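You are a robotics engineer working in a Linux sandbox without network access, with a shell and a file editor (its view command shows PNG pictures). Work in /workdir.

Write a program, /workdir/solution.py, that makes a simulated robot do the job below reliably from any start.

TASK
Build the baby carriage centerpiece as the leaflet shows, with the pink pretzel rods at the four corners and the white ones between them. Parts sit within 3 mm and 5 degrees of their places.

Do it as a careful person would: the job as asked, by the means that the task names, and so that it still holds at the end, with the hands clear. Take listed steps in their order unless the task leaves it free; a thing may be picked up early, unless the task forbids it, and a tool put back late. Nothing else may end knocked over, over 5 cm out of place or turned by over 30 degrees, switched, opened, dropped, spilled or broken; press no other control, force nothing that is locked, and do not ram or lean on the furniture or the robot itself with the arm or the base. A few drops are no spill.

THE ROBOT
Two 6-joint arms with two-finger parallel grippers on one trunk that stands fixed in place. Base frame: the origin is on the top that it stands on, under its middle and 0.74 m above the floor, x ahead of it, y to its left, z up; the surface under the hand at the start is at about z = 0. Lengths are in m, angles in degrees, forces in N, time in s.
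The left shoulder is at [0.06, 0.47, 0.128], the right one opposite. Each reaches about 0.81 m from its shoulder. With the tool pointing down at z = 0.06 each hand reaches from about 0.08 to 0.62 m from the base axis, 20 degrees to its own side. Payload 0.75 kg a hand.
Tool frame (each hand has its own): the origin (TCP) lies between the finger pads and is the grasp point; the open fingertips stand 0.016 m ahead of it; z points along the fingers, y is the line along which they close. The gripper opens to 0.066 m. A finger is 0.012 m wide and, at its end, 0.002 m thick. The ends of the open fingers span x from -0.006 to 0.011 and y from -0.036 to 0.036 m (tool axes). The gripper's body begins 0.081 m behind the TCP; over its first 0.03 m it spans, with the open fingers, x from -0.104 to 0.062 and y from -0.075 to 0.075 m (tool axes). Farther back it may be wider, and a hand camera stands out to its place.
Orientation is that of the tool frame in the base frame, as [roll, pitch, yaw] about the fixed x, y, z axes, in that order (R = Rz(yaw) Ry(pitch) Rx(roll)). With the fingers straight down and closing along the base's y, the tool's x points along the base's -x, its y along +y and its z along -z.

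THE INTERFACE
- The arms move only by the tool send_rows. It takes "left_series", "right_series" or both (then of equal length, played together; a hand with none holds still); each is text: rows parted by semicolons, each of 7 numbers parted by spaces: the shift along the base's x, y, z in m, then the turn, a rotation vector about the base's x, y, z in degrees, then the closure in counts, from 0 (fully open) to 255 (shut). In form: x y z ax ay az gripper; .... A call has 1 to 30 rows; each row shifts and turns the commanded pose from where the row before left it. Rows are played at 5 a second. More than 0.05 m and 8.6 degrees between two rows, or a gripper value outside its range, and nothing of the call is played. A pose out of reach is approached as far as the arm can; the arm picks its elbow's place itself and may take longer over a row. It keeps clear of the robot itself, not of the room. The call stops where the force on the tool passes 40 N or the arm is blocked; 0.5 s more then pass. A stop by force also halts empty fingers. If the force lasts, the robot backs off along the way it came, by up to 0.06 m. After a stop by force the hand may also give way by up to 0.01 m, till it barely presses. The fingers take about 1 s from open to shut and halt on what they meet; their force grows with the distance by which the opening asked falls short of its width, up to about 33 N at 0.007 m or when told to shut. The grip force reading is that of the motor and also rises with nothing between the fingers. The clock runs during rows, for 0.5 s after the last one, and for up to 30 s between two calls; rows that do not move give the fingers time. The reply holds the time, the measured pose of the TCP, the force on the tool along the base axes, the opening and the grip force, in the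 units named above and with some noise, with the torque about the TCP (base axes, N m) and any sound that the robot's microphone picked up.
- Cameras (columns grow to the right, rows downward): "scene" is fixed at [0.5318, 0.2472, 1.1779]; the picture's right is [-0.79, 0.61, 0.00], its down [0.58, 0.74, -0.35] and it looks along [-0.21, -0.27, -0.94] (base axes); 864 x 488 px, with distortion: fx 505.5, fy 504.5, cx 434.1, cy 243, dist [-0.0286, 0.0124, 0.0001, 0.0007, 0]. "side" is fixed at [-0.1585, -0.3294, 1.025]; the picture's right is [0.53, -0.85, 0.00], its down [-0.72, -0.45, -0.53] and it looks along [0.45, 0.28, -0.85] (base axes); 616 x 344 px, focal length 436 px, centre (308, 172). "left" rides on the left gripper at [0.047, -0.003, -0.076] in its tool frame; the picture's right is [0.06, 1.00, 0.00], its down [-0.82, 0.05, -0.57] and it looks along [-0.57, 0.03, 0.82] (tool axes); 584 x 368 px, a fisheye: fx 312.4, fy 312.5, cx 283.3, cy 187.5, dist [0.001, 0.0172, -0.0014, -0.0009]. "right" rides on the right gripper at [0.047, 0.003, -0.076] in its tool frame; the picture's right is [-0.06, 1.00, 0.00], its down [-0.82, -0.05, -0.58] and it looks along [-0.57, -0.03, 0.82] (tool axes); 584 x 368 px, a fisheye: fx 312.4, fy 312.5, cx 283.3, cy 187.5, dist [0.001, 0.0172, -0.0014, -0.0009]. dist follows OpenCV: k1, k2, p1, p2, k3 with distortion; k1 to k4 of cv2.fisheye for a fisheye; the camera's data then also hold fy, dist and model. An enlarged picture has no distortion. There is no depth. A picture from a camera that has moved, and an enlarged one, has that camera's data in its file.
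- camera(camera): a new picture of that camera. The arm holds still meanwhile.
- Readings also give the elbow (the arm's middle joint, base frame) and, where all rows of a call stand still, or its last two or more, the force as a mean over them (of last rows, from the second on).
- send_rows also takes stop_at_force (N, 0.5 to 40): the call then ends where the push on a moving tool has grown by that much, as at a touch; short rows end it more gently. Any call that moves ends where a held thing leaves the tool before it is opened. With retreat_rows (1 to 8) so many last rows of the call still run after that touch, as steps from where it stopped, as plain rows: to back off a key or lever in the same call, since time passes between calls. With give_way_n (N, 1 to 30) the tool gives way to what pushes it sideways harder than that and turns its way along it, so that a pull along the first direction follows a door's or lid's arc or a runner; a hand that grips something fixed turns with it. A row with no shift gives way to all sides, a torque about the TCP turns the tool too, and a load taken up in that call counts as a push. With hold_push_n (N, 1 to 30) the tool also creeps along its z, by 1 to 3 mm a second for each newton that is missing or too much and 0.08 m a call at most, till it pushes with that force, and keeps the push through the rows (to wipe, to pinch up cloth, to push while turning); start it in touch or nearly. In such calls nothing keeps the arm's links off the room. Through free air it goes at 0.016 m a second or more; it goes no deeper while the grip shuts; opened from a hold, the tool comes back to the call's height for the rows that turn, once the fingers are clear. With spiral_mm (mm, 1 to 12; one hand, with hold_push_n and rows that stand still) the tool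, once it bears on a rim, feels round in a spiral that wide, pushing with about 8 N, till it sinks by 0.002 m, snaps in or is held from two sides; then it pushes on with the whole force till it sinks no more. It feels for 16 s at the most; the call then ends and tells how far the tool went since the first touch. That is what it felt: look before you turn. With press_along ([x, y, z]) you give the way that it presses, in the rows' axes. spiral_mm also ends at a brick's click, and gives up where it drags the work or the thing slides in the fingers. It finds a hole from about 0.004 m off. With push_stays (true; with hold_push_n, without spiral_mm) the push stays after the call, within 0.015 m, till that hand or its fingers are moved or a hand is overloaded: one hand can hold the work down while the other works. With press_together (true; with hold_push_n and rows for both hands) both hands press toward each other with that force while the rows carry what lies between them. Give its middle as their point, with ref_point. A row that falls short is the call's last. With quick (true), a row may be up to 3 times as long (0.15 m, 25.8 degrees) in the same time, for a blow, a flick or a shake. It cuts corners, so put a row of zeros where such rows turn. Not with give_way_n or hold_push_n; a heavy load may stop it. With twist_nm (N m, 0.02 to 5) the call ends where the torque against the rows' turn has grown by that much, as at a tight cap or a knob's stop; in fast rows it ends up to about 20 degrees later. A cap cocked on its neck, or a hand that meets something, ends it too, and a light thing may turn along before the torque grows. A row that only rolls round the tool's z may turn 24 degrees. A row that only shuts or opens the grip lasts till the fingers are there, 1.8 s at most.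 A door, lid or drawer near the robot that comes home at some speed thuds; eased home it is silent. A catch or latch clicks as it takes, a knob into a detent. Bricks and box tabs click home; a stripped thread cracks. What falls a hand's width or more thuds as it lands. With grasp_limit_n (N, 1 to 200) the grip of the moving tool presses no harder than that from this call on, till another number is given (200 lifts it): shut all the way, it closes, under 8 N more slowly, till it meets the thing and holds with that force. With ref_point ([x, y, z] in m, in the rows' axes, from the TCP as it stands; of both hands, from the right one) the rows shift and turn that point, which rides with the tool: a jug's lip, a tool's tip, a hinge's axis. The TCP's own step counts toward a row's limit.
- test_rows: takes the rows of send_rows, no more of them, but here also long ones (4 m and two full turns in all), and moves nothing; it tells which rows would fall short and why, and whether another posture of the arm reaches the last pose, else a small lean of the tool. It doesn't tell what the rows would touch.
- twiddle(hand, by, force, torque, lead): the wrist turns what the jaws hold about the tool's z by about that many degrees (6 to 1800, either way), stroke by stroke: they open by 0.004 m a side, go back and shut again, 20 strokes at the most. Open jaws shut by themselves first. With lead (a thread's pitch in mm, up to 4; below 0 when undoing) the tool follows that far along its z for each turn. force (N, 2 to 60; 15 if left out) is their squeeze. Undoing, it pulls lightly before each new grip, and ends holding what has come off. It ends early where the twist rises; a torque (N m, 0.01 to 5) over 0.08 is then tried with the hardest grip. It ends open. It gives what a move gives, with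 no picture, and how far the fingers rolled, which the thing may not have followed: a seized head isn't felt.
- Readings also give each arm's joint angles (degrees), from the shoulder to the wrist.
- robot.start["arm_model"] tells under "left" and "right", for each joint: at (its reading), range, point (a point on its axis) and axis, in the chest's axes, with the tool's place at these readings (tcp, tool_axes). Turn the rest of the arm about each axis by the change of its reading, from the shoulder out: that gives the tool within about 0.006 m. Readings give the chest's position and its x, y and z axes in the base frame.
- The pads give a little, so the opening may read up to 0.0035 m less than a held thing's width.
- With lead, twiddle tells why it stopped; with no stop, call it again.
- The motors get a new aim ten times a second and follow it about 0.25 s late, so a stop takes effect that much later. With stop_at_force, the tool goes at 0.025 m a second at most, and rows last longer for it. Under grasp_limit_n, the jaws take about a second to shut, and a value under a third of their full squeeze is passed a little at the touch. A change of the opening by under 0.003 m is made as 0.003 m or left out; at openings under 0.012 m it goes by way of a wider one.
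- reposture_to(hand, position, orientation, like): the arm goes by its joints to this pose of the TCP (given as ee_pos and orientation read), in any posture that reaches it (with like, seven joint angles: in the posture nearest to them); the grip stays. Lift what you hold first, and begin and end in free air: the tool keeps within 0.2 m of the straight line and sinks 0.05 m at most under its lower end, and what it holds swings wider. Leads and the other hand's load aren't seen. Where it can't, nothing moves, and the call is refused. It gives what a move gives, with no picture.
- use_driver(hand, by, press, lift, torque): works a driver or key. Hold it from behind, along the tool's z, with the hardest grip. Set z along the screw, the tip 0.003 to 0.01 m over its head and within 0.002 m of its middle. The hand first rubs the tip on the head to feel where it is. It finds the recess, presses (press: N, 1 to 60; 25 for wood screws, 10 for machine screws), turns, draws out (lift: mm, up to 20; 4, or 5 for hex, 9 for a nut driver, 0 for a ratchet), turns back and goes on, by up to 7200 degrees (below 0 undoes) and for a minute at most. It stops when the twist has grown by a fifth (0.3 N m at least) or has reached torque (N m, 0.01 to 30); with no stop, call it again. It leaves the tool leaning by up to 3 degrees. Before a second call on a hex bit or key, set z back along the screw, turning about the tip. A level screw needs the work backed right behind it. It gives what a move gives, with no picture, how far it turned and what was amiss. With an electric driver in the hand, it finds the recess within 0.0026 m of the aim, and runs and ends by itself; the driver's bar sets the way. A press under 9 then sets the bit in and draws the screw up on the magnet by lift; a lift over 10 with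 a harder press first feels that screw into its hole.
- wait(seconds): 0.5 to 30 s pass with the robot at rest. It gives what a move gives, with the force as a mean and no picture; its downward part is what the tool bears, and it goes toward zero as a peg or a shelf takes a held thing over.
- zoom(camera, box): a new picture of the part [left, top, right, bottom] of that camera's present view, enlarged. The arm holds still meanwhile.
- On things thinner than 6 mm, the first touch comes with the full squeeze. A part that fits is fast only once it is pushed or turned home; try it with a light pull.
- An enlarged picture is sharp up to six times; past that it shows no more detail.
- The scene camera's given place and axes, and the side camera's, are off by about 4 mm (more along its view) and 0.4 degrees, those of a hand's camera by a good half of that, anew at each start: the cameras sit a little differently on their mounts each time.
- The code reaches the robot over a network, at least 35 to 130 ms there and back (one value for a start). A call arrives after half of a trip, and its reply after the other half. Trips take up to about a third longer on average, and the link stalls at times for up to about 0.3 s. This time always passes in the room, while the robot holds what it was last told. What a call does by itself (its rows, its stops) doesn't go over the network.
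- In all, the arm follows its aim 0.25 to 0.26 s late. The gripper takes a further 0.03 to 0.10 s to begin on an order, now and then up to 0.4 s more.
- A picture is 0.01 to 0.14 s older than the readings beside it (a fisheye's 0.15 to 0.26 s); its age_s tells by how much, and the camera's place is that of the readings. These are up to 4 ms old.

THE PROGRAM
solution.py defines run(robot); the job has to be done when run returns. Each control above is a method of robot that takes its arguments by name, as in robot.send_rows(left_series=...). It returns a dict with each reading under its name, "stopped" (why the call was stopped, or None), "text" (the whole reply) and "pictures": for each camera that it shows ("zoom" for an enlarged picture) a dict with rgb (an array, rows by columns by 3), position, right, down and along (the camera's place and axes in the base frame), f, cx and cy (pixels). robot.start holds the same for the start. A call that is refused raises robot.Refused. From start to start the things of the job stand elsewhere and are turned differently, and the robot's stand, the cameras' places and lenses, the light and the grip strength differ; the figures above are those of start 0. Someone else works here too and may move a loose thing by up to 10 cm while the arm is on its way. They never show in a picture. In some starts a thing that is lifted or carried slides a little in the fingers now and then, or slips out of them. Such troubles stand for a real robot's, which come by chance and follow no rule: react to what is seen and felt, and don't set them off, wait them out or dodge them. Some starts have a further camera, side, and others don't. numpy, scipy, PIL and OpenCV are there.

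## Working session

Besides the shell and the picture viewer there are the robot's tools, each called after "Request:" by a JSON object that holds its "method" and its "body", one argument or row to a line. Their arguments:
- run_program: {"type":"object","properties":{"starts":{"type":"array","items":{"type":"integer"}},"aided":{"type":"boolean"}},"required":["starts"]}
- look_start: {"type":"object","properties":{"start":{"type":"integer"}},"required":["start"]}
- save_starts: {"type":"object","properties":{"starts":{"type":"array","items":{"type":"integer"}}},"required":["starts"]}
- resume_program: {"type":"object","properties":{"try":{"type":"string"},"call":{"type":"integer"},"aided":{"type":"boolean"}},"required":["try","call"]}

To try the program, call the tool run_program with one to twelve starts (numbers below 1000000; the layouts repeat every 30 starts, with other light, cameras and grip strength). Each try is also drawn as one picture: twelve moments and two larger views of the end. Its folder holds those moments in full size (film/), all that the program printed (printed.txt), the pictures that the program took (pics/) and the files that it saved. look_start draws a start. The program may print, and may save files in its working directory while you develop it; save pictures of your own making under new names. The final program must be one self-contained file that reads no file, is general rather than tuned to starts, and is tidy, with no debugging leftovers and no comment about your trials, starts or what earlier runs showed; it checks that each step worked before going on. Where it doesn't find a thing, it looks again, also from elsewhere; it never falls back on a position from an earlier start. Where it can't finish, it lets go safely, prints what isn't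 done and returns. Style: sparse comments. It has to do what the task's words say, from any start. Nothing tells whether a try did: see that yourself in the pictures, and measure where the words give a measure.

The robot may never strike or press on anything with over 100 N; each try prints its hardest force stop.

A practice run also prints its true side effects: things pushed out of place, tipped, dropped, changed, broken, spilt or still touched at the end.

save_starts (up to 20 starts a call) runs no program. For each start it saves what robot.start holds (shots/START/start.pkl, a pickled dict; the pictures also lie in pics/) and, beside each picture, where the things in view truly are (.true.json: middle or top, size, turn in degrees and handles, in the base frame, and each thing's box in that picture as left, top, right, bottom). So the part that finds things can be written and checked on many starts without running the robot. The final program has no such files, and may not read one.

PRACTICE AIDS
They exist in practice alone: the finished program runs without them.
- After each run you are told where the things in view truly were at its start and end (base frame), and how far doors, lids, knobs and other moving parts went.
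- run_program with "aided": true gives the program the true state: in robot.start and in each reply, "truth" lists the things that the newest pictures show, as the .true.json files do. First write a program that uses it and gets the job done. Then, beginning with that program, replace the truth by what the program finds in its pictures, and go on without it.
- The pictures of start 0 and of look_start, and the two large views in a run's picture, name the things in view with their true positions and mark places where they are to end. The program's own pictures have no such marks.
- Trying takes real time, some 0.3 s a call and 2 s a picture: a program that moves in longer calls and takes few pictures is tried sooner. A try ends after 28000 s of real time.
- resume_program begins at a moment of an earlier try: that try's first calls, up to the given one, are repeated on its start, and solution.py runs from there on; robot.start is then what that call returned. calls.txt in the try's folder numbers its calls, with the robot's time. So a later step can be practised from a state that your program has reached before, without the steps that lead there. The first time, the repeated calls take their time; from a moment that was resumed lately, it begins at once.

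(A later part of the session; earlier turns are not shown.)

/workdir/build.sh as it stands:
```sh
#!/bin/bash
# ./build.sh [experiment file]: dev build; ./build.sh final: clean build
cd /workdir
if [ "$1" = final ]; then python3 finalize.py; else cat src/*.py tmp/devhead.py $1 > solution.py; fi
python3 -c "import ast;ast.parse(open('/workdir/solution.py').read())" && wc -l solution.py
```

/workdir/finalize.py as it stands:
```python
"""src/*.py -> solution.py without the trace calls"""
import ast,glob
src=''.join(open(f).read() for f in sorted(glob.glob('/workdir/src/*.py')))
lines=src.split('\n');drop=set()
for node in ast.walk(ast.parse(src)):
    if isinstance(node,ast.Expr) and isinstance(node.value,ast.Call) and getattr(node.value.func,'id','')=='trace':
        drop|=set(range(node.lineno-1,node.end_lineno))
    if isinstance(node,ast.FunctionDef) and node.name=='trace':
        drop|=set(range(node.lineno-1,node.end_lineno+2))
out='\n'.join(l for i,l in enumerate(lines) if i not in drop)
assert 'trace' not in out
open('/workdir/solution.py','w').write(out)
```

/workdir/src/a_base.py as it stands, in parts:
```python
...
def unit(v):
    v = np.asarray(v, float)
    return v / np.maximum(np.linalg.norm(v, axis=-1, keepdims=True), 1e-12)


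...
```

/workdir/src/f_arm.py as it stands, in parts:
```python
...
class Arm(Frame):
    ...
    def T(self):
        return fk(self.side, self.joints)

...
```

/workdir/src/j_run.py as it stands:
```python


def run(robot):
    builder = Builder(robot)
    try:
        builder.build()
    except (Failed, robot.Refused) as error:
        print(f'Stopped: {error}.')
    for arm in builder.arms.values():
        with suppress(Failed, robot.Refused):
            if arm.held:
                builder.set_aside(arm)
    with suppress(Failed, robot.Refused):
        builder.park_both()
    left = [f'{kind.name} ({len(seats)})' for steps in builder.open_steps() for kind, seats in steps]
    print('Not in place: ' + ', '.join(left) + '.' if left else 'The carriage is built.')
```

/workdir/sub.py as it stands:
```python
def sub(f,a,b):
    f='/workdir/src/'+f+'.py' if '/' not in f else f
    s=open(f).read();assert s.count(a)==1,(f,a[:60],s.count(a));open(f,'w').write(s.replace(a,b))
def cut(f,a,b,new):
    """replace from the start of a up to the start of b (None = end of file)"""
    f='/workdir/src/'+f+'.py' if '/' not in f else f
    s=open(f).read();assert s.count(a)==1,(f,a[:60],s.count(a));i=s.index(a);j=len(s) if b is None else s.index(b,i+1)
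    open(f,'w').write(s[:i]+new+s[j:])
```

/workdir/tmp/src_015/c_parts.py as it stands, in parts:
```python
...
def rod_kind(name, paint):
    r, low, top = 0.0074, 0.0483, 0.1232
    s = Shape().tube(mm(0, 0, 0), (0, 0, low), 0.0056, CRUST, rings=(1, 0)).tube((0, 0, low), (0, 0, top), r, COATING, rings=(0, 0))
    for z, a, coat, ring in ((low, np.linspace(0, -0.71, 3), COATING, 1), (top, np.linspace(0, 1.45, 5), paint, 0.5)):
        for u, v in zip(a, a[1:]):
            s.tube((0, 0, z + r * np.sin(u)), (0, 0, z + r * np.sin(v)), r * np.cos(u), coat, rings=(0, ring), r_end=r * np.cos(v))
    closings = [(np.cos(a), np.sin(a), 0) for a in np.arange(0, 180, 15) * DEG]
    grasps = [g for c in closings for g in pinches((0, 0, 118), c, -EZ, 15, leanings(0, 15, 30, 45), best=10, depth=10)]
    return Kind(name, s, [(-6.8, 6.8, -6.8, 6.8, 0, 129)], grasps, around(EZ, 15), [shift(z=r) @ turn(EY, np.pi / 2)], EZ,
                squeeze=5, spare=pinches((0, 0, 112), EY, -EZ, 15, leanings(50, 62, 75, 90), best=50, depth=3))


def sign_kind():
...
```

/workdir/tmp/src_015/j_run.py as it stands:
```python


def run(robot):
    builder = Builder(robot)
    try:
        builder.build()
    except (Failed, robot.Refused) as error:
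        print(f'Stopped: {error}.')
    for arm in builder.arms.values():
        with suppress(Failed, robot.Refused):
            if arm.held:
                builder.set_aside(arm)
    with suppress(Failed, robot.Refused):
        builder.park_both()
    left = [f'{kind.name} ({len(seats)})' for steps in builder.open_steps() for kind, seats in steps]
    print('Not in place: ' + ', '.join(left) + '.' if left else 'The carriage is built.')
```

View /workdir/tmp/a.png

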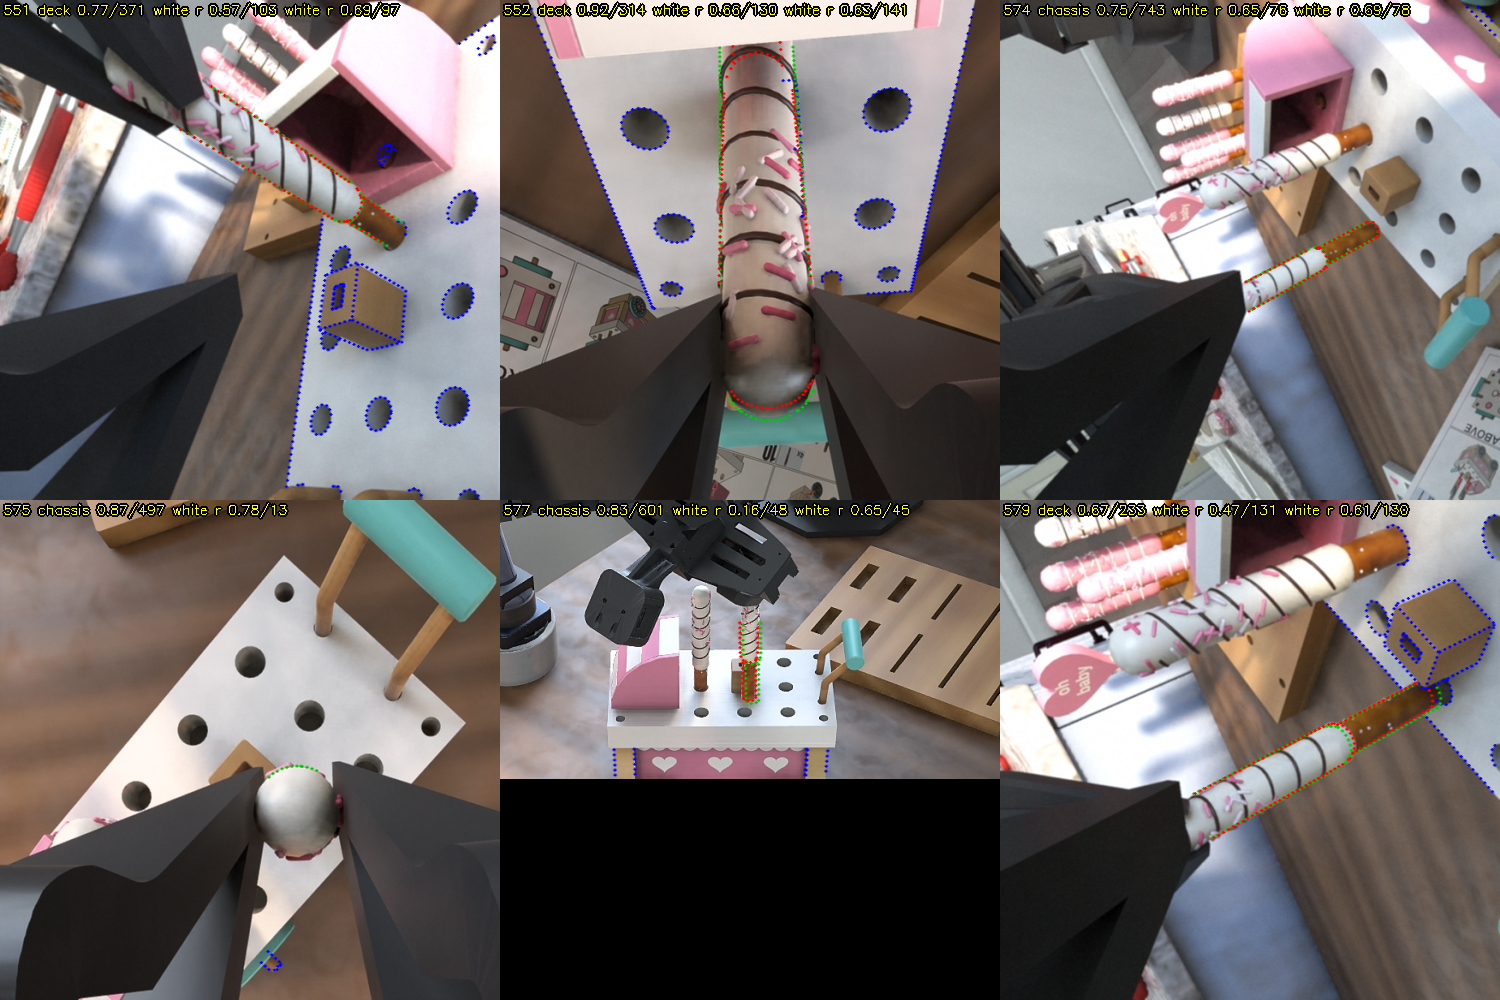

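```bash
cd /workdir && cat > tmp/e7.py <<'EOF'
from sub import *
sub('c_parts','''best=10, depth=10)]
''','''best=10, depth=10)]
    for g in grasps:
        end_on = unit(g.T[:3, :3] @ (44, 0, -82))[2] > 0.98
        g.cost += 0.5 * end_on
''')
EOF
./py tmp/e7.py; ./build.sh tmp/x_job.py; rm -rf tmp/src_015; cp -r src tmp/src_015
```

```text
2337 solution.py
```

Request:
{"method": "run_program", "body": {
  "starts": [10,12,13,18,32,35]
}}

```text
start 10: the program ran to its end; ended at 1335 s after 807 calls; force stops 0; side effects: none; picture: runs/015_start10/film.png
truly, at the start (base frame, m): carriage chassis middle [0.242, 0.009, 0.056], turned 86.0 degrees; long side panel middle [0.359, 0.302, 0.035], turned -82.0 degrees; short end panel middle [0.301, 0.344, 0.035], turned -82.0 degrees; long side panel middle [0.411, 0.308, 0.035], turned -82.0 degrees; short end panel middle [0.314, 0.245, 0.035], turned -82.0 degrees; carriage wheel middle [0.208, 0.327, 0.035], turned -82.0 degrees; carriage wheel middle [0.22, 0.238, 0.035], turned -82.0 degrees; carriage wheel middle [0.252, 0.333, 0.035], turned -82.0 degrees; carriage wheel middle [0.264, 0.244, 0.035], turned -82.0 degrees; carriage deck middle [0.415, -0.24, 0.026], turned -90.0 degrees; carriage hood middle [0.389, -0.042, 0.03], turned -122.0 degrees; carriage handle middle [0.312, -0.494, 0.005], turned 144.0 degrees; heart sign middle [0.313, -0.278, 0.113], turned -90.0 degrees; pink pretzel rod middle [0.215, -0.249, 0.073], turned -90.0 degrees; white pretzel rod middle [0.259, -0.248, 0.073], turned -90.0 degrees; pink pretzel rod middle [0.259, -0.288, 0.073], turned -90.0 degrees
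truly, at the end (base frame, m): carriage chassis middle [0.217, 0.032, 0.056], turned -101.0 degrees; long side panel middle [0.255, 0.024, 0.072], turned 79.0 degrees; short end panel middle [0.2, -0.053, 0.072], turned 170.0 degrees; long side panel middle [0.178, 0.04, 0.072], turned -101.0 degrees; short end panel middle [0.233, 0.116, 0.072], turned 169.0 degrees; carriage wheel middle [0.172, 0.097, 0.029], turned 79.0 degrees; carriage wheel middle [0.261, -0.033, 0.029], turned 79.0 degrees; carriage wheel middle [0.282, 0.077, 0.029], turned 79.0 degrees; carriage wheel middle [0.151, -0.013, 0.029], turned 79.0 degrees; carriage deck middle [0.217, 0.032, 0.126], turned 80.0 degrees; carriage hood middle [0.205, -0.036, 0.156], turned 80.0 degrees; carriage handle middle [0.235, 0.133, 0.144], turned 80.0 degrees; heart sign middle [0.221, 0.052, 0.211], turned -100.0 degrees; pink pretzel rod middle [0.18, 0.02, 0.171], turned -39.0 degrees; white pretzel rod middle [0.213, 0.015, 0.171], turned -40.0 degrees; pink pretzel rod middle [0.247, 0.007, 0.171], turned 20.0 degrees
The carriage is built.
real 2023s cpu 134s calls 807

start 12: the program ran to its end; ended at 1601 s after 1034 calls; force stops 0; side effects: none; picture: runs/015_start12/film.png
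truly, at the start (base frame, m): carriage chassis middle [0.311, -0.026, 0.056], turned 64.0 degrees; long side panel middle [0.326, 0.233, 0.035], turned -91.0 degrees; short end panel middle [0.275, 0.283, 0.035], turned -91.0 degrees; long side panel middle [0.378, 0.232, 0.035], turned -91.0 degrees; short end panel middle [0.273, 0.183, 0.035], turned -91.0 degrees; carriage wheel middle [0.179, 0.28, 0.035], turned -91.0 degrees; carriage wheel middle [0.178, 0.19, 0.035], turned -91.0 degrees; carriage wheel middle [0.224, 0.279, 0.035], turned -91.0 degrees; carriage wheel middle [0.223, 0.189, 0.035], turned -91.0 degrees; carriage deck middle [0.456, -0.399, 0.026], turned -73.0 degrees; carriage hood middle [0.235, -0.22, 0.03], turned -84.0 degrees; carriage handle middle [0.32, -0.506, 0.005], turned 166.0 degrees; heart sign middle [0.28, -0.336, 0.113], turned -64.0 degrees; pink pretzel rod middle [0.178, -0.351, 0.073], turned -64.0 degrees; white pretzel rod middle [0.218, -0.332, 0.073], turned -64.0 degrees; pink pretzel rod middle [0.235, -0.368, 0.073], turned -64.0 degrees
truly, at the end (base frame, m): carriage chassis middle [0.26, -0.031, 0.056], turned -137.0 degrees; long side panel middle [0.286, -0.059, 0.072], turned 43.0 degrees; short end panel middle [0.197, -0.089, 0.072], turned -47.0 degrees; long side panel middle [0.233, -0.001, 0.072], turned 43.0 degrees; short end panel middle [0.322, 0.028, 0.072], turned 133.0 degrees; carriage wheel middle [0.18, -0.028, 0.029], turned 43.0 degrees; carriage wheel middle [0.257, -0.11, 0.029], turned 43.0 degrees; carriage wheel middle [0.261, 0.049, 0.029], turned -137.0 degrees; carriage wheel middle [0.339, -0.033, 0.029], turned -137.0 degrees; carriage deck middle [0.26, -0.03, 0.126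], turned 44.0 degrees; carriage hood middle [0.211, -0.077, 0.156], turned 44.0 degrees; carriage handle middle [0.335, 0.041, 0.144], turned 44.0 degrees; heart sign middle [0.274, -0.016, 0.211], turned 44.0 degrees; pink pretzel rod middle [0.223, -0.018, 0.171], turned 29.0 degrees; white pretzel rod middle [0.247, -0.043, 0.171], turned 44.0 degrees; pink pretzel rod middle [0.271, -0.067, 0.171], turned -17.0 degrees
The carriage is built.
real 2425s cpu 177s calls 1034

start 13: the program ran to its end; ended at 873 s after 484 calls; force stops 0; side effects: none; picture: runs/015_start13/film.png
truly, at the start (base frame, m): carriage chassis middle [0.215, -0.028, 0.056], turned 175.0 degrees; long side panel middle [0.381, 0.24, 0.035], turned -112.0 degrees; short end panel middle [0.351, 0.306, 0.035], turned -112.0 degrees; long side panel middle [0.43, 0.221, 0.035], turned -112.0 degrees; short end panel middle [0.314, 0.213, 0.035], turned -112.0 degrees; carriage wheel middle [0.261, 0.336, 0.035], turned -112.0 degrees; carriage wheel middle [0.228, 0.253, 0.035], turned -112.0 degrees; carriage wheel middle [0.303, 0.32, 0.035], turned -112.0 degrees; carriage wheel middle [0.27, 0.236, 0.035], turned -112.0 degrees; carriage deck middle [0.507, -0.33, 0.026], turned 14.0 degrees; carriage hood middle [0.384, -0.115, 0.03], turned -85.0 degrees; carriage handle middle [0.211, -0.434, 0.019], turned 97.0 degrees; heart sign middle [0.344, -0.326, 0.113], turned -96.0 degrees; pink pretzel rod middle [0.249, -0.286, 0.073], turned -96.0 degrees; white pretzel rod middle [0.293, -0.29, 0.073], turned -96.0 degrees; pink pretzel rod middle [0.289, -0.33, 0.073], turned -96.0 degrees
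truly, at the end (base frame, m): carriage chassis middle [0.246, -0.001, 0.056], turned -139.0 degrees; long side panel middle [0.22, 0.028, 0.072], turned 40.0 degrees; short end panel middle [0.181, -0.057, 0.072], turned -49.0 degrees; long side panel middle [0.272, -0.031, 0.072], turned 40.0 degrees; short end panel middle [0.312, 0.055, 0.072], turned -49.0 degrees; carriage wheel middle [0.326, -0.008, 0.029], turned -141.0 degrees; carriage wheel middle [0.167, 0.005, 0.029], turned 41.0 degrees; carriage wheel middle [0.24, -0.08, 0.029], turned -140.0 degrees; carriage wheel middle [0.252, 0.078, 0.029], turned 40.0 degrees; carriage deck middle [0.246, -0.001, 0.126], turned -139.0 degrees; carriage hood middle [0.297, 0.043, 0.156], turned -137.0 degrees; carriage handle middle [0.211, -0.434, 0.019], turned 97.0 degrees; heart sign middle [0.344, -0.326, 0.113], turned -96.0 degrees; pink pretzel rod middle [0.249, -0.286, 0.073], turned -96.0 degrees; white pretzel rod middle [0.293, -0.29, 0.073], turned -96.0 degrees; pink pretzel rod middle [0.289, -0.33, 0.073], turned -96.0 degrees
Stopped: there is no way to fit the handle.
Not in place: handle (1), white rod (4), pink rod (4), sign (1).
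real 1642s cpu 333s calls 484

start 18: the program ran to its end; ended at 848 s after 537 calls; force stops 0; side effects: none; picture: runs/015_start18/film.png
truly, at the start (base frame, m): carriage chassis middle [0.353, -0.003, 0.056], turned 51.0 degrees; long side panel middle [0.347, 0.292, 0.035], turned -93.0 degrees; short end panel middle [0.298, 0.345, 0.035], turned -93.0 degrees; long side panel middle [0.399, 0.289, 0.035], turned -93.0 degrees; short end panel middle [0.293, 0.245, 0.035], turned -93.0 degrees; carriage wheel middle [0.203, 0.345, 0.035], turned -93.0 degrees; carriage wheel middle [0.198, 0.255, 0.035], turned -93.0 degrees; carriage wheel middle [0.248, 0.342, 0.035], turned -93.0 degrees; carriage wheel middle [0.243, 0.253, 0.035], turned -93.0 degrees; carriage deck middle [0.511, -0.352, 0.026], turned -17.0 degrees; carriage hood middle [0.204, -0.187, 0.03], turned -75.0 degrees; carriage handle middle [0.255, -0.51, 0.005], turned 0.0 degrees; heart sign middle [0.31, -0.323, 0.113], turned -94.0 degrees; pink pretzel rod middle [0.214, -0.286, 0.073], turned -94.0 degrees; white pretzel rod middle [0.257, -0.289, 0.073], turned -94.0 degrees; pink pretzel rod middle [0.255, -0.329, 0.073], turned -94.0 degrees
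truly, at the end (base frame, m): carriage chassis middle [0.268, -0.06, 0.056], turned -150.0 degrees; long side panel middle [0.287, -0.094, 0.072], turned 30.0 degrees; short end panel middle [0.193, -0.102, 0.072], turned 120.0 degrees; long side panel middle [0.248, -0.026, 0.072], turned 30.0 degrees; short end panel middle [0.342, -0.017, 0.072], turned 120.0 degrees; carriage wheel middle [0.191, -0.039, 0.029], turned 29.0 degrees; carriage wheel middle [0.344, -0.081, 0.029], turned 30.0 degrees; carriage wheel middle [0.288, 0.017, 0.029], turned 30.0 degrees; carriage wheel middle [0.247, -0.136, 0.029], turned -150.0 degrees; carriage deck middle [0.267, -0.059, 0.126], turned 30.0 degrees; carriage hood middle [0.262, -0.187, 0.03], turned -166.0 degrees; carriage handle middle [0.255, -0.51, 0.005], turned 0.0 degrees; heart sign middle [0.31, -0.323, 0.113], turned -94.0 degrees; pink pretzel rod middle [0.214, -0.286, 0.073], turned -94.0 degrees; white pretzel rod middle [0.257, -0.289, 0.073], turned -94.0 degrees; pink pretzel rod middle [0.255, -0.329, 0.073], turned -94.0 degrees
Stopped: there is no way to fit the hood.
Not in place: hood (1), handle (1), white rod (4), pink rod (4), sign (1).
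real 1622s cpu 302s calls 537

start 32: the program ran to its end; ended at 1615 s after 946 calls; force stops 0; side effects: none; picture: runs/015_start32/film.png
truly, at the start (base frame, m): carriage chassis middle [0.281, -0.009, 0.056], turned -131.0 degrees; long side panel middle [0.341, 0.262, 0.035], turned -89.0 degrees; short end panel middle [0.288, 0.311, 0.035], turned -89.0 degrees; long side panel middle [0.393, 0.263, 0.035], turned -89.0 degrees; short end panel middle [0.29, 0.211, 0.035], turned -89.0 degrees; carriage wheel middle [0.193, 0.303, 0.035], turned -89.0 degrees; carriage wheel middle [0.195, 0.213, 0.035], turned -89.0 degrees; carriage wheel middle [0.238, 0.304, 0.035], turned -89.0 degrees; carriage wheel middle [0.24, 0.214, 0.035], turned -89.0 degrees; carriage deck middle [0.609, -0.362, 0.026], turned -152.0 degrees; carriage hood middle [0.4, -0.192, 0.03], turned -85.0 degrees; carriage handle middle [0.227, -0.197, 0.005], turned -104.0 degrees; heart sign middle [0.339, -0.376, 0.113], turned -96.0 degrees; pink pretzel rod middle [0.243, -0.338, 0.073], turned -94.0 degrees; white pretzel rod middle [0.291, -0.339, 0.073], turned -95.0 degrees; pink pretzel rod middle [0.284, -0.378, 0.073], turned -93.0 degrees
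truly, at the end (base frame, m): carriage chassis middle [0.258, -0.034, 0.056], turned 45.0 degrees; long side panel middle [0.285, -0.061, 0.072], turned 45.0 degrees; short end panel middle [0.197, -0.094, 0.072], turned 135.0 degrees; long side panel middle [0.231, -0.006, 0.072], turned 45.0 degrees; short end panel middle [0.318, 0.027, 0.072], turned 136.0 degrees; carriage wheel middle [0.178, -0.034, 0.029], turned 44.0 degrees; carriage wheel middle [0.337, -0.034, 0.029], turned 45.0 degrees; carriage wheel middle [0.257, 0.046, 0.029], turned 45.0 degrees; carriage wheel middle [0.258, -0.113, 0.029], turned -135.0 degrees; carriage deck middle [0.258, -0.033, 0.126], turned 45.0 degrees; carriage hood middle [0.211, -0.082, 0.156], turned 45.0 degrees; carriage handle middle [0.331, 0.04, 0.144], turned 45.0 degrees; heart sign middle [0.339, -0.376, 0.113], turned -96.0 degrees; pink pretzel rod middle [0.27, -0.07, 0.171], turned 21.0 degrees; white pretzel rod middle [0.245, -0.046, 0.171], turned 47.0 degrees; pink pretzel rod middle [0.378, -0.101, 0.007], turned -50.0 degrees
Stopped: there is no way to fit the pink rod.
Not in place: pink rod (1), sign (1).
real 2335s cpu 160s calls 946

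start 35: the program ran to its end; ended at 2348 s after 1579 calls; force stops 0; side effects: none; picture: runs/015_start35/film.png
truly, at the start (base frame, m): carriage chassis middle [0.359, 0.054, 0.056], turned 97.0 degrees; long side panel middle [0.4, 0.315, 0.035], turned -114.0 degrees; short end panel middle [0.372, 0.382, 0.035], turned -114.0 degrees; long side panel middle [0.447, 0.294, 0.035], turned -114.0 degrees; short end panel middle [0.332, 0.291, 0.035], turned -114.0 degrees; carriage wheel middle [0.284, 0.416, 0.035], turned -114.0 degrees; carriage wheel middle [0.247, 0.334, 0.035], turned -114.0 degrees; carriage wheel middle [0.325, 0.398, 0.035], turned -114.0 degrees; carriage wheel middle [0.288, 0.316, 0.035], turned -114.0 degrees; carriage deck middle [0.53, -0.302, 0.026], turned 179.0 degrees; carriage hood middle [0.296, -0.129, 0.03], turned -125.0 degrees; carriage handle middle [0.122, -0.175, 0.005], turned -27.0 degrees; heart sign middle [0.34, -0.281, 0.113], turned -92.0 degrees; pink pretzel rod middle [0.243, -0.247, 0.073], turned -92.0 degrees; white pretzel rod middle [0.287, -0.249, 0.073], turned -92.0 degrees; pink pretzel rod middle [0.286, -0.289, 0.073], turned -92.0 degrees
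truly, at the end (base frame, m): carriage chassis middle [0.267, -0.003, 0.056], turned -132.0 degrees; long side panel middle [0.296, -0.03, 0.072], turned 48.0 degrees; short end panel middle [0.21, -0.067, 0.072], turned 138.0 degrees; long side panel middle [0.238, 0.022, 0.072], turned 48.0 degrees; short end panel middle [0.324, 0.061, 0.072], turned 138.0 degrees; carriage wheel middle [0.188, -0.008, 0.029], turned 48.0 degrees; carriage wheel middle [0.262, 0.076, 0.029], turned 50.0 degrees; carriage wheel middle [0.347, 0.001, 0.029], turned -132.0 degrees; carriage wheel middle [0.272, -0.083, 0.029], turned -132.0 degrees; carriage deck middle [0.268, -0.003, 0.126], turned 48.0 degrees; carriage hood middle [0.223, -0.053, 0.156], turned 46.0 degrees; carriage handle middle [0.336, 0.075, 0.144], turned 48.0 degrees; heart sign middle [0.284, 0.014, 0.211], turned -132.0 degrees; pink pretzel rod middle [0.231, 0.006, 0.171], turned 33.0 degrees; white pretzel rod middle [0.256, -0.017, 0.171], turned -9.0 degrees; pink pretzel rod middle [0.281, -0.04, 0.171], turned 16.0 degrees
Stopped: there is no way to fit the white rod.
Not in place: white rod (1).
real 4933s cpu 1545s calls 1579
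```

```bash
cd /workdir && for s in 13 18 32; do echo == $s; grep -n "TROUBLE\|JUMPED\|STOPPED\|refind\|moved by\|detour\|touch\|kitchen\|votes\|survey.*handle\|shove" runs/015_start$s/trace.txt | cut -c1-150 | uniq -f1 | head -24; done
```

```text
== 13
7:12 13s survey scene handle 0.82
8:12 13s kitchen scene -7.97 0.77 115 [0.26 0.26 0.6  0.77 0.77 0.25 0.25 0.29 0.28 0.29 0.32]
17:19 37s votes [-2.  2. -4. -4.  4. -4.  4.  4.]
88:217 340s JUMPED
115:285 455s shove [0.27 0.02] -135.0 left deck [8 8] [0.71 2.17]
119:309 510s shoved [ 1.23  1.13  0.   -0.01 -0.01  1.46]
127:320 530s touch up wheel 4.64 1.39
175:444 750s shove [ 0.24 -0.  ] 45.0 left hood [0.19 0.2  0.59 0.59 0.19 0.19 0.59 0.59 0.78] [0.19 0.19 0.02 0.   0.19 0.19 0.   0.   0.3 ]
179:467 803s shoved [-3.71  0.54 -0.   -0.01 -0.02 -2.08]
189:481 825s TROUBLE there is no way to fit the handle
== 18
7:12 14s survey scene handle 0.92
8:12 14s kitchen scene -7.82 0.82 101 [0.22 0.34 0.74 0.82 0.81 0.19 0.28 0.44 0.44 0.25 0.22]
13:15 14s votes [-2.  2. -2. -2.  1. -2.  1.  1.]
14:21 14s shove [ 0.24 -0.  ] -135.0 left chassis [8.   0.11 0.44 0.11] [0.3  0.   0.11 0.  ]
18:39 61s shoved [-3.19  1.97  0.   -0.   -0.02  1.83]
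87:224 333s shove [ 0.28 -0.  ] -135.0 right deck [1.21 8.  ] [0.68 1.94]
91:241 365s shoved [ 2.78 -3.48  0.01 -0.   -0.    0.55]
133:344 515s shove [ 0.26 -0.03] 45.0 right deck [8 8] [1.23 1.53]
138:367 567s shoved [-1.61 -1.08 -0.    0.   -0.   -1.6 ]
167:439 726s JUMPED
182:466 752s JUMPED
204:510 793s JUMPED
209:529 STOPPED stopped in row 3 (right hand): the held thing left the tool; the commanded pose is now the
210:530 825s TROUBLE the hood slipped out of the fingers
211:537 848s refind scene hood 0.81
212:537 848s moved by [ 14.9   56.81  -7.9    0.1   -0.   -91.01]
213:537 848s TROUBLE there is no way to fit the hood
== 32
7:13 11s survey scene handle 0.9
8:13 11s kitchen scene -5.86 0.8 102 [0.37 0.39 0.79 0.8  0.31 0.29 0.19 0.49 0.47 0.36 0.36]
25:23 44s votes [-1.  2. -2. -2.  1. -1.  2.  0.]
120:296 476s shove [ 0.26 -0.03] 45.0 right deck [8 8] [1.01 1.53]
124:322 530s shoved [ 0.76  1.23  0.    0.    0.01 -1.09]
190:492 834s JUMPED
299:723 1206s touch up pink rod -1.35 0.3
303:739 1242s TROUBLE the pink rod is not where it was
304:743 1251s refind scene chassis 0.78
305:743 1251s moved by [-0.09  0.21  0.07  0.06  0.08  0.03]
306:744 1251s touch up pink rod -2.51 0.46
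309:751 1269s TROUBLE the pink rod is not where it was
310:755 1278s refind scene chassis 0.8
311:755 1278s moved by [ 0.12  0.27 -0.    0.08 -0.08  0.04]
315:762 1293s TROUBLE the pink rod is not where it was
316:766 1300s refind scene chassis 0.79
317:766 1300s moved by [ 0.13  0.2  -0.01  0.08 -0.08  0.01]
322:782 1352s refind scene pink rod 0.73
323:782 1352s moved by [ 160.99   13.52  -90.37  107.02   39.17 -103.46]
372:925 1573s JUMPED
380:943 1593s TROUBLE there is no way to fit the pink rod
```

```bash
cd /workdir && for s in 10 12 35; do echo == $s; grep -n "TROUBLE\|JUMPED\|STOPPED\|refind\|moved by\|detour\|touch\|kitchen\|votes" runs/015_start$s/trace.txt | cut -c1-150 | uniq -f1 | head -50; done
```

```text
== 10
8:12 13s kitchen scene 42.66 0.78 114 [0.36 0.15 0.2  0.16 0.19 0.2  0.28 0.66 0.78 0.77 0.27]
12:14 13s votes [-2.  2. -2. -2.  2. -2.  2.  2.]
163:433 744s JUMPED
== 12
8:15 12s kitchen scene -8.38 0.86 89 [0.47 0.44 0.85 0.86 0.54 0.34 0.36 0.31 0.27 0.38 0.27]
14:22 12s votes [-2.  2. -2. -2.  2. -2.  2.  2.]
17:28 12s TROUBLE the handle is not where it was
18:31 12s refind scene handle 0.68
19:31 12s moved by [  5.61 -33.74  13.02 -48.14   0.34  19.13]
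74:176 246s JUMPED
132:326 505s touch up wheel 2.95 0.66
167:412 656s JUMPED
181:447 713s detour handle inf 2.55 [ 0.4  -0.42]
266:673 1134s JUMPED
363:893 1441s touch up sign -0.65 0.74
374:916 1472s touch up sign -0.53 0.13
== 35
8:13 19s kitchen scene 42.69 0.82 106 [0.42 0.43 0.18 0.22 0.22 0.23 0.29 0.72 0.82 0.8  0.21]
11:15 19s votes [-2.  2. -2. -2.  2. -2.  2.  2.]
166:395 540s JUMPED
174:406 552s JUMPED
204:463 611s JUMPED
215:496 678s touch up wheel 3.85 1.1
291:669 884s TROUBLE a pose is out of the left arm's reach
309:705 930s JUMPED
382:880 1150s TROUBLE a pose is out of the left arm's reach
402:935 1251s JUMPED
420:977 1324s detour handle 6.32 2.34 [ 0.08 -0.16]
461:1095 1522s touch up white rod 0.6 0.7
591:1408 2044s touch up sign -0.16 0.41
602:1434 2077s touch up sign -0.06 0.72
621:1477 2127s JUMPED
630:1489 2139s JUMPED
654:1538 2221s touch up wheel 0.22 3.19
671:1577 2305s TROUBLE there is no way to fit the white rod
```

```bash
cd /workdir && sed -n 190,213p runs/015_start18/trace.txt | cut -c1-170; echo; sed -n 283,323p runs/015_start32/trace.txt | cut -c1-170
```

```text
483 768s peck 5 0.31
486 770s watch [0.6  0.71] [0.71 0.8 ] [25.88  0.94] 0.18 [ 0.39 -0.27  0.13]
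489 773s watch [0.55 0.7 ] [0.91 0.81] [21.93  1.04] 0.23 [0.1  0.16 1.98]
489 773s peck 6 -0.07
492 775s watch [0.71 0.71] [0.72 0.8 ] [24.92  2.48] 0.19 [0.24 0.07 0.32]
494 777s watch [0.7] [0.75] [24.15  0.6 ] 0.27 [-0.04 -0.14  0.04]
497 779s watch [0.68 0.7 ] [0.79 0.8 ] [20.45  1.24] 0.26 [0.03 0.19 0.94]
497 779s peck 7 -1.55
501 783s watch [0.69 0.67] [0.78 0.76] [24.89  1.05] 0.19 [ 0.08 -0.21  0.4 ]
504 785s watch [0.62 0.68] [0.8  0.81] [16.31  1.84] 0.27 [-0.41  0.21  0.04]
504 785s peck 8 -5.69
506 788s watch [0.73] [0.82] [0.41 1.15] 0.45 [0.2  0.16 0.77]
509 793s inspect wheel True [ 0.1   0.17 -0.27  1.03 -0.05  0.25] 0.34 1.06 doubt 0.45
510 793s rethink chassis 1 0.17 0.78 [ 6.33 -8.31  0.24  0.01  0.03  1.13]
510 793s JUMPED
514 793s plan hood right 3.0 [-68.   0.  26.] tilt 30.0
520 811s close in hood 0.81 [ -0.63   1.46 -45.     0.38  -0.31  -0.16]
522 813s close in hood 0.88 [ -1.     0.32 -22.69   0.19  -0.06  -0.02]
528 822s gripped hood 57.7 [ 0.14 -0.2  -0.44  0.09  0.16 -0.03]
529 STOPPED stopped in row 3 (right hand): the held thing left the tool; the commanded pose is now the
530 825s TROUBLE the hood slipped out of the fingers
537 848s refind scene hood 0.81
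537 848s moved by [ 14.9   56.81  -7.9    0.1   -0.   -91.01]
537 848s TROUBLE there is no way to fit the hood

713 1185s vantage left [-0.09  0.14  0.17] hidden 0.14 score 0.07
714 1185s rethink pink rod 1 0.04 0.15 [0.48 0.22 4.26 1.02 1.09 0.01]
714 1185s vantage right [-0.15 -0.15  0.25] hidden 0.0 score 0.43
716 1192s rethink pink rod 1 0.17 0.18 [-0.06  0.24  0.67 -3.78 -5.54 -0.01]
716 1192s vantage left [0.04 0.16 0.2 ] hidden 0.0 score 1.52
718 1199s rethink pink rod 1 0.09 0.15 [ 0.37  0.07 -7.48 -0.38  2.81  0.02]
718 1199s inspect pink rod True [ 0.11  0.28 -1.35 -2.71  2.37 -0.  ] 4.58 3.6 doubt 3.76
718 1199s vantage right [-0.14 -0.15  0.25] hidden 0.0 score -0.46
719 1199s rethink pink rod 1 0.22 0.3 [-0.85  0.88  7.33 -4.43  6.    0.11]
719 1199s vantage left [0.04 0.16 0.2 ] hidden 0.0 score -0.46
720 1199s rethink pink rod 1 0.08 0.18 [ 0.54  0.69 -8.2  -2.15  2.87 -0.28]
720 1199s vantage right [ 0.06 -0.11  0.15] hidden 0.0 score 0.43
722 1206s rethink pink rod 1 0.21 0.3 [ 2.21  1.92 -5.32 -2.41 -2.59  0.08]
722 1206s vantage left [0.04 0.16 0.2 ] hidden 0.0 score 1.34
723 1206s rethink pink rod 1 0.07 0.23 [  2.     0.65 -10.53  -1.25   1.27  -0.05]
723 1206s inspect pink rod True [ 0.11  0.28 -1.35 -2.71  2.37 -0.  ] 4.58 3.6 doubt 4.05
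723 1206s touch up pink rod -1.35 0.3
729 1225s close in pink rod None [ -0.22  -0.89 -45.45  -0.06   0.23  -0.06]
731 1227s close in pink rod None [ -1.04  -1.02 -20.62  -0.17  -0.14   0.01]
737 1238s gripped pink rod 0.0 [-0.98 -0.37 -0.12 -0.07 -0.07 -0.01]
739 1242s TROUBLE the pink rod is not where it was
743 1251s refind scene chassis 0.78
743 1251s moved by [-0.09  0.21  0.07  0.06  0.08  0.03]
744 1251s touch up pink rod -2.51 0.46
750 1267s rethink pink rod 1 0.09 0.2 [ 0.    0.37 -7.4  -3.77 -3.16  0.84]
750 1267s close in pink rod 0.0 [  0.58  -0.36 -46.13  -0.11   0.05  -0.01]
751 1269s TROUBLE the pink rod is not where it was
755 1278s refind scene chassis 0.8
755 1278s moved by [ 0.12  0.27 -0.    0.08 -0.08  0.04]
756 1278s plan pink rod right 0.29 [-18. -34.   6.] tilt 30.0
761 1290s rethink pink rod 1 0.12 0.22 [-0.19  0.06 -2.41  0.28 -5.18  0.43]
761 1290s close in pink rod 0.0 [ -1.26   0.87 -45.02  -0.01   0.15  -0.19]
762 1293s TROUBLE the pink rod is not where it was
766 1300s refind scene chassis 0.79
766 1300s moved by [ 0.13  0.2  -0.01  0.08 -0.08  0.01]
767 1300s vantage right [-0.1  -0.18  0.25] hidden 0.0 score 0.42
769 1308s vantage left [-0.05  0.2   0.25] hidden 0.0 score 0.57
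772 1319s vantage right [ 0.09 -0.09  0.15] hidden 0.0 score 0.56
774 1325s vantage left [-0.12  0.03  0.15] hidden 0.0 score 1.18
782 1352s refind scene pink rod 0.73
782 1352s moved by [ 160.99   13.52  -90.37  107.02   39.17 -103.46]
```

```bash
cd /workdir && sed -n 280,292p runs/015_start35/trace.txt | cut -c1-170; echo; sed -n 372,383p runs/015_start35/trace.txt | cut -c1-170; echo; sed -n 606,672p runs/015_start35/trace.txt | cut -c1-170
```

```text
648 862s peck 5 0.41
650 864s watch [0.83] [0.94] [25.27  0.43] 0.34 [ 0.03 -0.33  0.22]
653 867s watch [0.84 0.71] [0.97 0.79] [21.79  0.94] 0.22 [0.26 0.17 1.4 ]
653 867s peck 6 -0.21
657 871s watch [0.83 0.74] [0.89 0.76] [26.52  0.44] 0.17 [0.09 0.11 0.2 ]
659 874s watch [0.86] [0.98] [20.94  1.01] 0.48 [-0.07 -0.04  2.03]
659 874s peck 7 -1.06
663 878s watch [0.83 0.73] [0.89 0.76] [26.59  0.8 ] 0.19 [0.43 0.18 0.33]
666 881s watch [0.85 0.73] [0.98 0.78] [22.09  0.3 ] 0.21 [ 0.33 -0.26  1.77]
666 881s peck 8 0.09
669 884s watch [0.73 0.73] [0.75 0.76] [39.22  0.75] 0.22 [ 0.25 -0.19  1.8 ]
669 884s TROUBLE a pose is out of the left arm's reach
669 884s plan wheel left 2.48 [-56.  56.  30.] tilt 51.15

860 1128s watch [0.82 0.76] [0.99 0.75] [26.7   1.66] 0.22 [0.11 0.04 0.36]
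862 1130s watch [0.78] [0.97] [25.25  0.23] 0.28 [ 0.18  0.1  -0.14]
865 1133s watch [0.83 0.76] [0.99 0.74] [21.04  1.31] 0.28 [-0.09 -0.01  1.06]
865 1133s peck 5 -0.96
869 1137s watch [0.79 0.77] [0.98 0.75] [26.7   1.18] 0.22 [ 0.13  0.18 -0.06]
872 1140s watch [0.85 0.76] [0.96 0.76] [21.92  0.59] 0.27 [ 0.43 -0.11  1.29]
872 1140s peck 6 -0.08
876 1144s watch [0.79 0.74] [0.98 0.78] [25.41  0.61] 0.21 [-0.09  0.07 -0.13]
879 1146s watch [0.85 0.75] [0.99 0.75] [21.42  0.55] 0.28 [-0.14 -0.06  1.44]
879 1146s peck 7 -0.58
880 1150s TROUBLE a pose is out of the left arm's reach
880 1150s shove [ 0.22 -0.  ] 45.0 right deck [8] [0.8]

1446 2097s vantage left [-0.03  0.24  0.16] hidden 0.0 score -0.21
1449 2097s watch [0.74 0.86 0.85] [0.85 0.93 0.78] [0.3  1.25] 0.4 [-2.44  0.13 -0.15]
1453 2100s watch [0.76 0.88 0.86] [0.87 0.92 0.81] [0.04 0.34] 0.34 [-0.36  0.8   0.15]
1457 2106s inspect sign True [-0.03 -0.08 -0.2  -0.28  0.04  0.04] 0.4 0.29 doubt 0.31
1459 2106s inspect wheel True [ 0.4  -0.15 -3.6  -0.38 -0.33  0.1 ] 3.62 0.39 doubt 0.26
1459 2106s vantage left [0.05 0.2  0.25] hidden 0.0 score 0.17
1461 2111s vantage right [-0.18 -0.1   0.25] hidden 0.0 score 0.52
1464 2119s inspect wheel True [ 0.47 -0.14 -3.53 -0.24 -0.3   0.  ] 3.56 0.24 doubt 0.16
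1466 2119s inspect wheel True [ 0.36  0.06 -0.76 -0.27  0.21  0.61] 0.85 0.67 doubt 0.16
1467 2119s vantage right [-0.15 -0.15  0.25] hidden 0.0 score 0.37
1469 2127s inspect wheel True [-0.16  1.47 -0.94 -0.01  0.26 -0.66] 1.75 0.66 doubt 0.16
1471 2127s inspect wheel True [-0.31  1.28 -1.12 -0.06 -0.93 -0.34] 1.73 0.35 doubt 0.23
1473 2127s inspect sign True [ 0.56 -0.01 -0.99 -0.5   0.02  0.49] 1.37 0.7 doubt 0.25
1475 2127s inspect white rod True [ 0.22 -0.16 -0.03 -0.3   0.08 -0.04] 0.36 0.31 doubt 0.31
1477 2127s rethink pink rod 1 0.34 0.62 [-0.36 -0.41  1.96 -1.56 -1.03  0.14]
1477 2127s JUMPED
1478 2127s inspect pink rod True [-0.12  0.23  0.1  -0.8   0.18  0.31] 1.14 0.82 doubt 0.19
1480 2127s inspect white rod True [-0.84 -0.71  0.18 -5.19  4.63 -0.1 ] 6.73 6.94 doubt 0.16
1480 2127s vantage right [-0.06 -0.11  0.15] hidden 0.0 score 0.2
1482 2135s vantage left [-0.04  0.16  0.2 ] hidden 0.0 score 0.23
1484 2139s inspect white rod True [-0.76 -0.78  0.6  -5.18  4.75  0.02] 6.81 7.02 doubt 0.22
1486 2139s inspect white rod True [-0.42 -0.59  0.19  0.41  0.1  -0.23] 1.1 0.42 doubt 0.36
1488 2139s rethink pink rod 1 0.59 0.61 [ 0.28 -0.01  0.96 -0.37  1.09  0.06]
1489 2139s rethink pink rod 1 0.41 0.6 [-0.67  0.32 -1.2  -1.19  1.14 -0.33]
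1489 2139s JUMPED
1490 2139s inspect pink rod True [-0.03 -0.23  1.23 -0.59  0.46 -0.75] 1.39 0.75 doubt 0.27
1492 2139s inspect white rod True [ 0.07  0.14 -0.11 -0.28  0.37  0.05] 0.68 0.46 doubt 0.17
1494 2139s inspect pink rod True [-0.2  -0.87 -0.04 -0.2   0.37 -0.04] 0.69 0.42 doubt 0.15
1496 2139s inspect pink rod True [ 0.01  0.8   0.32  0.19 -0.03 -0.11] 0.67 0.19 doubt 0.25
1497 2139s inspect deck True [-0.34  0.14 -1.69  0.24 -0.59  0.16] 1.8 0.66 doubt 0.37
1498 2139s inspect hood True [ 0.92  0.45 -0.31 -0.21 -0.17  0.17] 1.05 0.32 doubt 0.41
1500 2139s inspect handle True [-0.4   0.16  0.18 -0.23  2.56  0.07] 1.44 2.57 doubt 0.17
1500 2139s shove [ 0.28 -0.  ] 45.0 right hood [8] [0.69]
1510 2174s close in hood 0.89 [  0.85  -0.57 -44.35   0.15   0.47  -0.11]
1512 2176s close in hood 0.89 [  0.13  -0.17 -21.57   0.2    0.21  -0.04]
1517 2184s gripped hood 56.8 [-0.67  0.37  0.02 -0.28 -0.06  0.17]
1522 2194s shoved [-2.46  8.95  0.02  0.02  0.03  3.45]
1523 2194s vantage right [-0.12 -0.12  0.2 ] hidden 0.0 score 0.37
1525 2200s inspect wheel True [-0.63  0.14 -2.93 -0.52 -0.42  0.07] 3.0 0.53 doubt 0.32
1525 2200s vantage right [-0.12 -0.12  0.2 ] hidden 0.0 score -0.46
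1526 2200s vantage left [0.05 0.2  0.25] hidden 0.0 score 0.52
1528 2208s inspect wheel True [-0.81  0.28 -2.81 -0.49 -0.22  0.24] 2.93 0.55 doubt 0.17
1530 2208s inspect wheel True [-0.02  0.24 -1.83 -0.78  0.25  0.71] 1.84 1.06 doubt 0.18
1531 2208s vantage left [0.12 0.12 0.2 ] hidden 0.0 score 0.61
1534 2221s inspect wheel True [ 0.46  1.68 -0.01  0.15  0.44 -0.04] 1.75 0.16 doubt 0.17
1536 2221s inspect wheel True [ 0.06  1.28 -0.97  0.42 -1.1  -0.18] 1.61 0.46 doubt 0.17
1537 2221s inspect deck True [-0.24  0.01 -1.08 -0.54 -0.39  0.12] 1.18 0.68 doubt 0.39
1538 2221s inspect hood True [ 0.38  0.27  0.    0.01 -1.04 -3.  ] 0.32 3.18 doubt 0.32
1538 2221s touch up wheel 0.22 3.19
1538 2221s plan wheel left 0.99 [-56.  56.  30.] tilt 45.0
1543 2244s rethink chassis 1 0.57 0.59 [-0.13  0.09 -0.03  0.06  0.03 -0.2 ]
1545 2249s close in wheel 0.66 [  1.13  -0.97 -45.94   0.27   0.02  -0.43]
1548 2252s close in wheel 0.7 [  0.98  -0.49 -22.85  -0.1    0.12   0.  ]
1552 2259s gripped wheel 55.0 [ 0.66  0.23 -0.23  0.05  0.04 -0.05]
1553 2262s lifted 55.0
1553 2262s vantage right [-0.1  -0.18  0.25] hidden 0.0 score 0.85
1559 2280s watch [0.63] [0.78] [39.7   1.53] 0.44 [ 0.25 -0.32 -0.67]
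1562 2284s watch [0.66] [0.78] [31.24  0.57] 0.32 [0.24 0.04 0.24]
1565 2288s watch [0.66] [0.77] [25.39  1.59] 0.26 [ 0.03 -0.01  0.28]
1568 2292s watch [0.64] [0.78] [24.36  1.5 ] 0.22 [-0.26  0.51  0.01]
1570 2294s watch [0.67] [0.78] [25.69  1.28] 0.21 [-0.05 -0.05 -0.18]
1572 2297s watch [0.68] [0.77] [17.41  0.99] 0.34 [0.06 0.22 0.38]
1572 2297s peck 0 -4.59
1574 2300s watch [0.65] [0.76] [0.33 0.79] 0.33 [ 0.02  0.36 -0.38]
1577 2305s inspect wheel True [-0.1   0.11 -0.34 -2.07 -0.07  0.34] 0.37 2.1 doubt 0.34
1577 2305s TROUBLE there is no way to fit the white rod
1577 2305s TROUBLE there is no way to fit the white rod
```

```bash
cd /workdir && sed -n 262,283p runs/015_start32/trace.txt | cut -c1-170; ./py rv.py 015_start35 650 653 657 659 015_start18 486 489 s=500 c=3
```

```text
674 1144s rethink pink rod 3 0.52 0.54 [ 0.68 -0.28  5.19  0.09 -0.03  0.28]
674 1144s watch [0.83 0.86 0.  ] [0.64 0.   0.  ] [10.21  2.37] 2.21 [-1.91  0.49  0.01]
678 1148s rethink pink rod 3 0.5 0.5 [ 0.01  1.45  4.03 -0.08 -0.06 -0.11]
678 1148s watch [0.83 0.87 0.  ] [0.62 0.   0.  ] [12.17  4.65] 2.62 [-2.2   0.47  0.06]
682 1152s rethink pink rod 3 0.58 0.59 [ 0.33  0.68 -0.51  0.42  0.2   0.17]
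682 1152s watch [0.72 0.79 0.  ] [0.68 0.   0.48] [35.77  3.78] 0.66 [-1.89  0.66  0.27]
687 1156s rethink pink rod 3 0.49 0.58 [-2.23  4.45  6.11  1.87  1.28 -0.14]
687 1156s watch [0.75 0.89 0.88 0.  ] [0.56 0.   0.   0.  ] [28.01  1.06] 0.5 [ 0.31 -0.24  0.16]
693 1162s rethink pink rod 3 0.51 0.59 [-3.56  6.57  4.13  2.66  1.72 -0.19]
693 1162s watch [0.8  0.89 0.88 0.  ] [0.58 0.   0.   0.46] [22.91  1.29] 0.41 [ 0.15 -0.25  0.08]
697 1166s rethink pink rod 3 0.52 0.58 [-2.99  6.33  4.08  3.35  2.04  0.12]
697 1166s watch [0.76 0.89 0.  ] [0.6 0.  0. ] [14.53  1.54] 1.49 [-0.55 -0.02  0.24]
697 1166s peck 0 -5.47
701 1170s rethink pink rod 3 0.52 0.54 [-0.77  2.1   1.01  1.    0.81  0.36]
701 1170s watch [0.84 0.88 0.  ] [0.54 0.   0.52] [3.72 5.4 ] 0.47 [ 2.26 -0.09  0.22]
705 1174s rethink pink rod 3 0.46 0.51 [-2.19  5.09 -1.85  2.42  1.47  0.25]
705 1174s watch [0.84 0.87 0.  ] [0.56 0.   0.  ] [0.82 2.43] 1.52 [0.27 0.04 0.03]
709 1180s rethink pink rod 1 0.04 0.15 [-1.38 -0.7  -2.2   3.35 -3.82 -0.02]
711 1180s rethink pink rod 1 0.5 0.5 [-0.04  0.01  0.17 -0.08  0.07  0.02]
711 1180s vantage right [ 0.06 -0.11  0.15] hidden 0.0 score 0.26
713 1185s rethink pink rod 1 0.19 0.2 [ 0.68  0.34  3.36 -1.47 -0.73  0.05]
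713 1185s vantage left [-0.09  0.14  0.17] hidden 0.14 score 0.07
```

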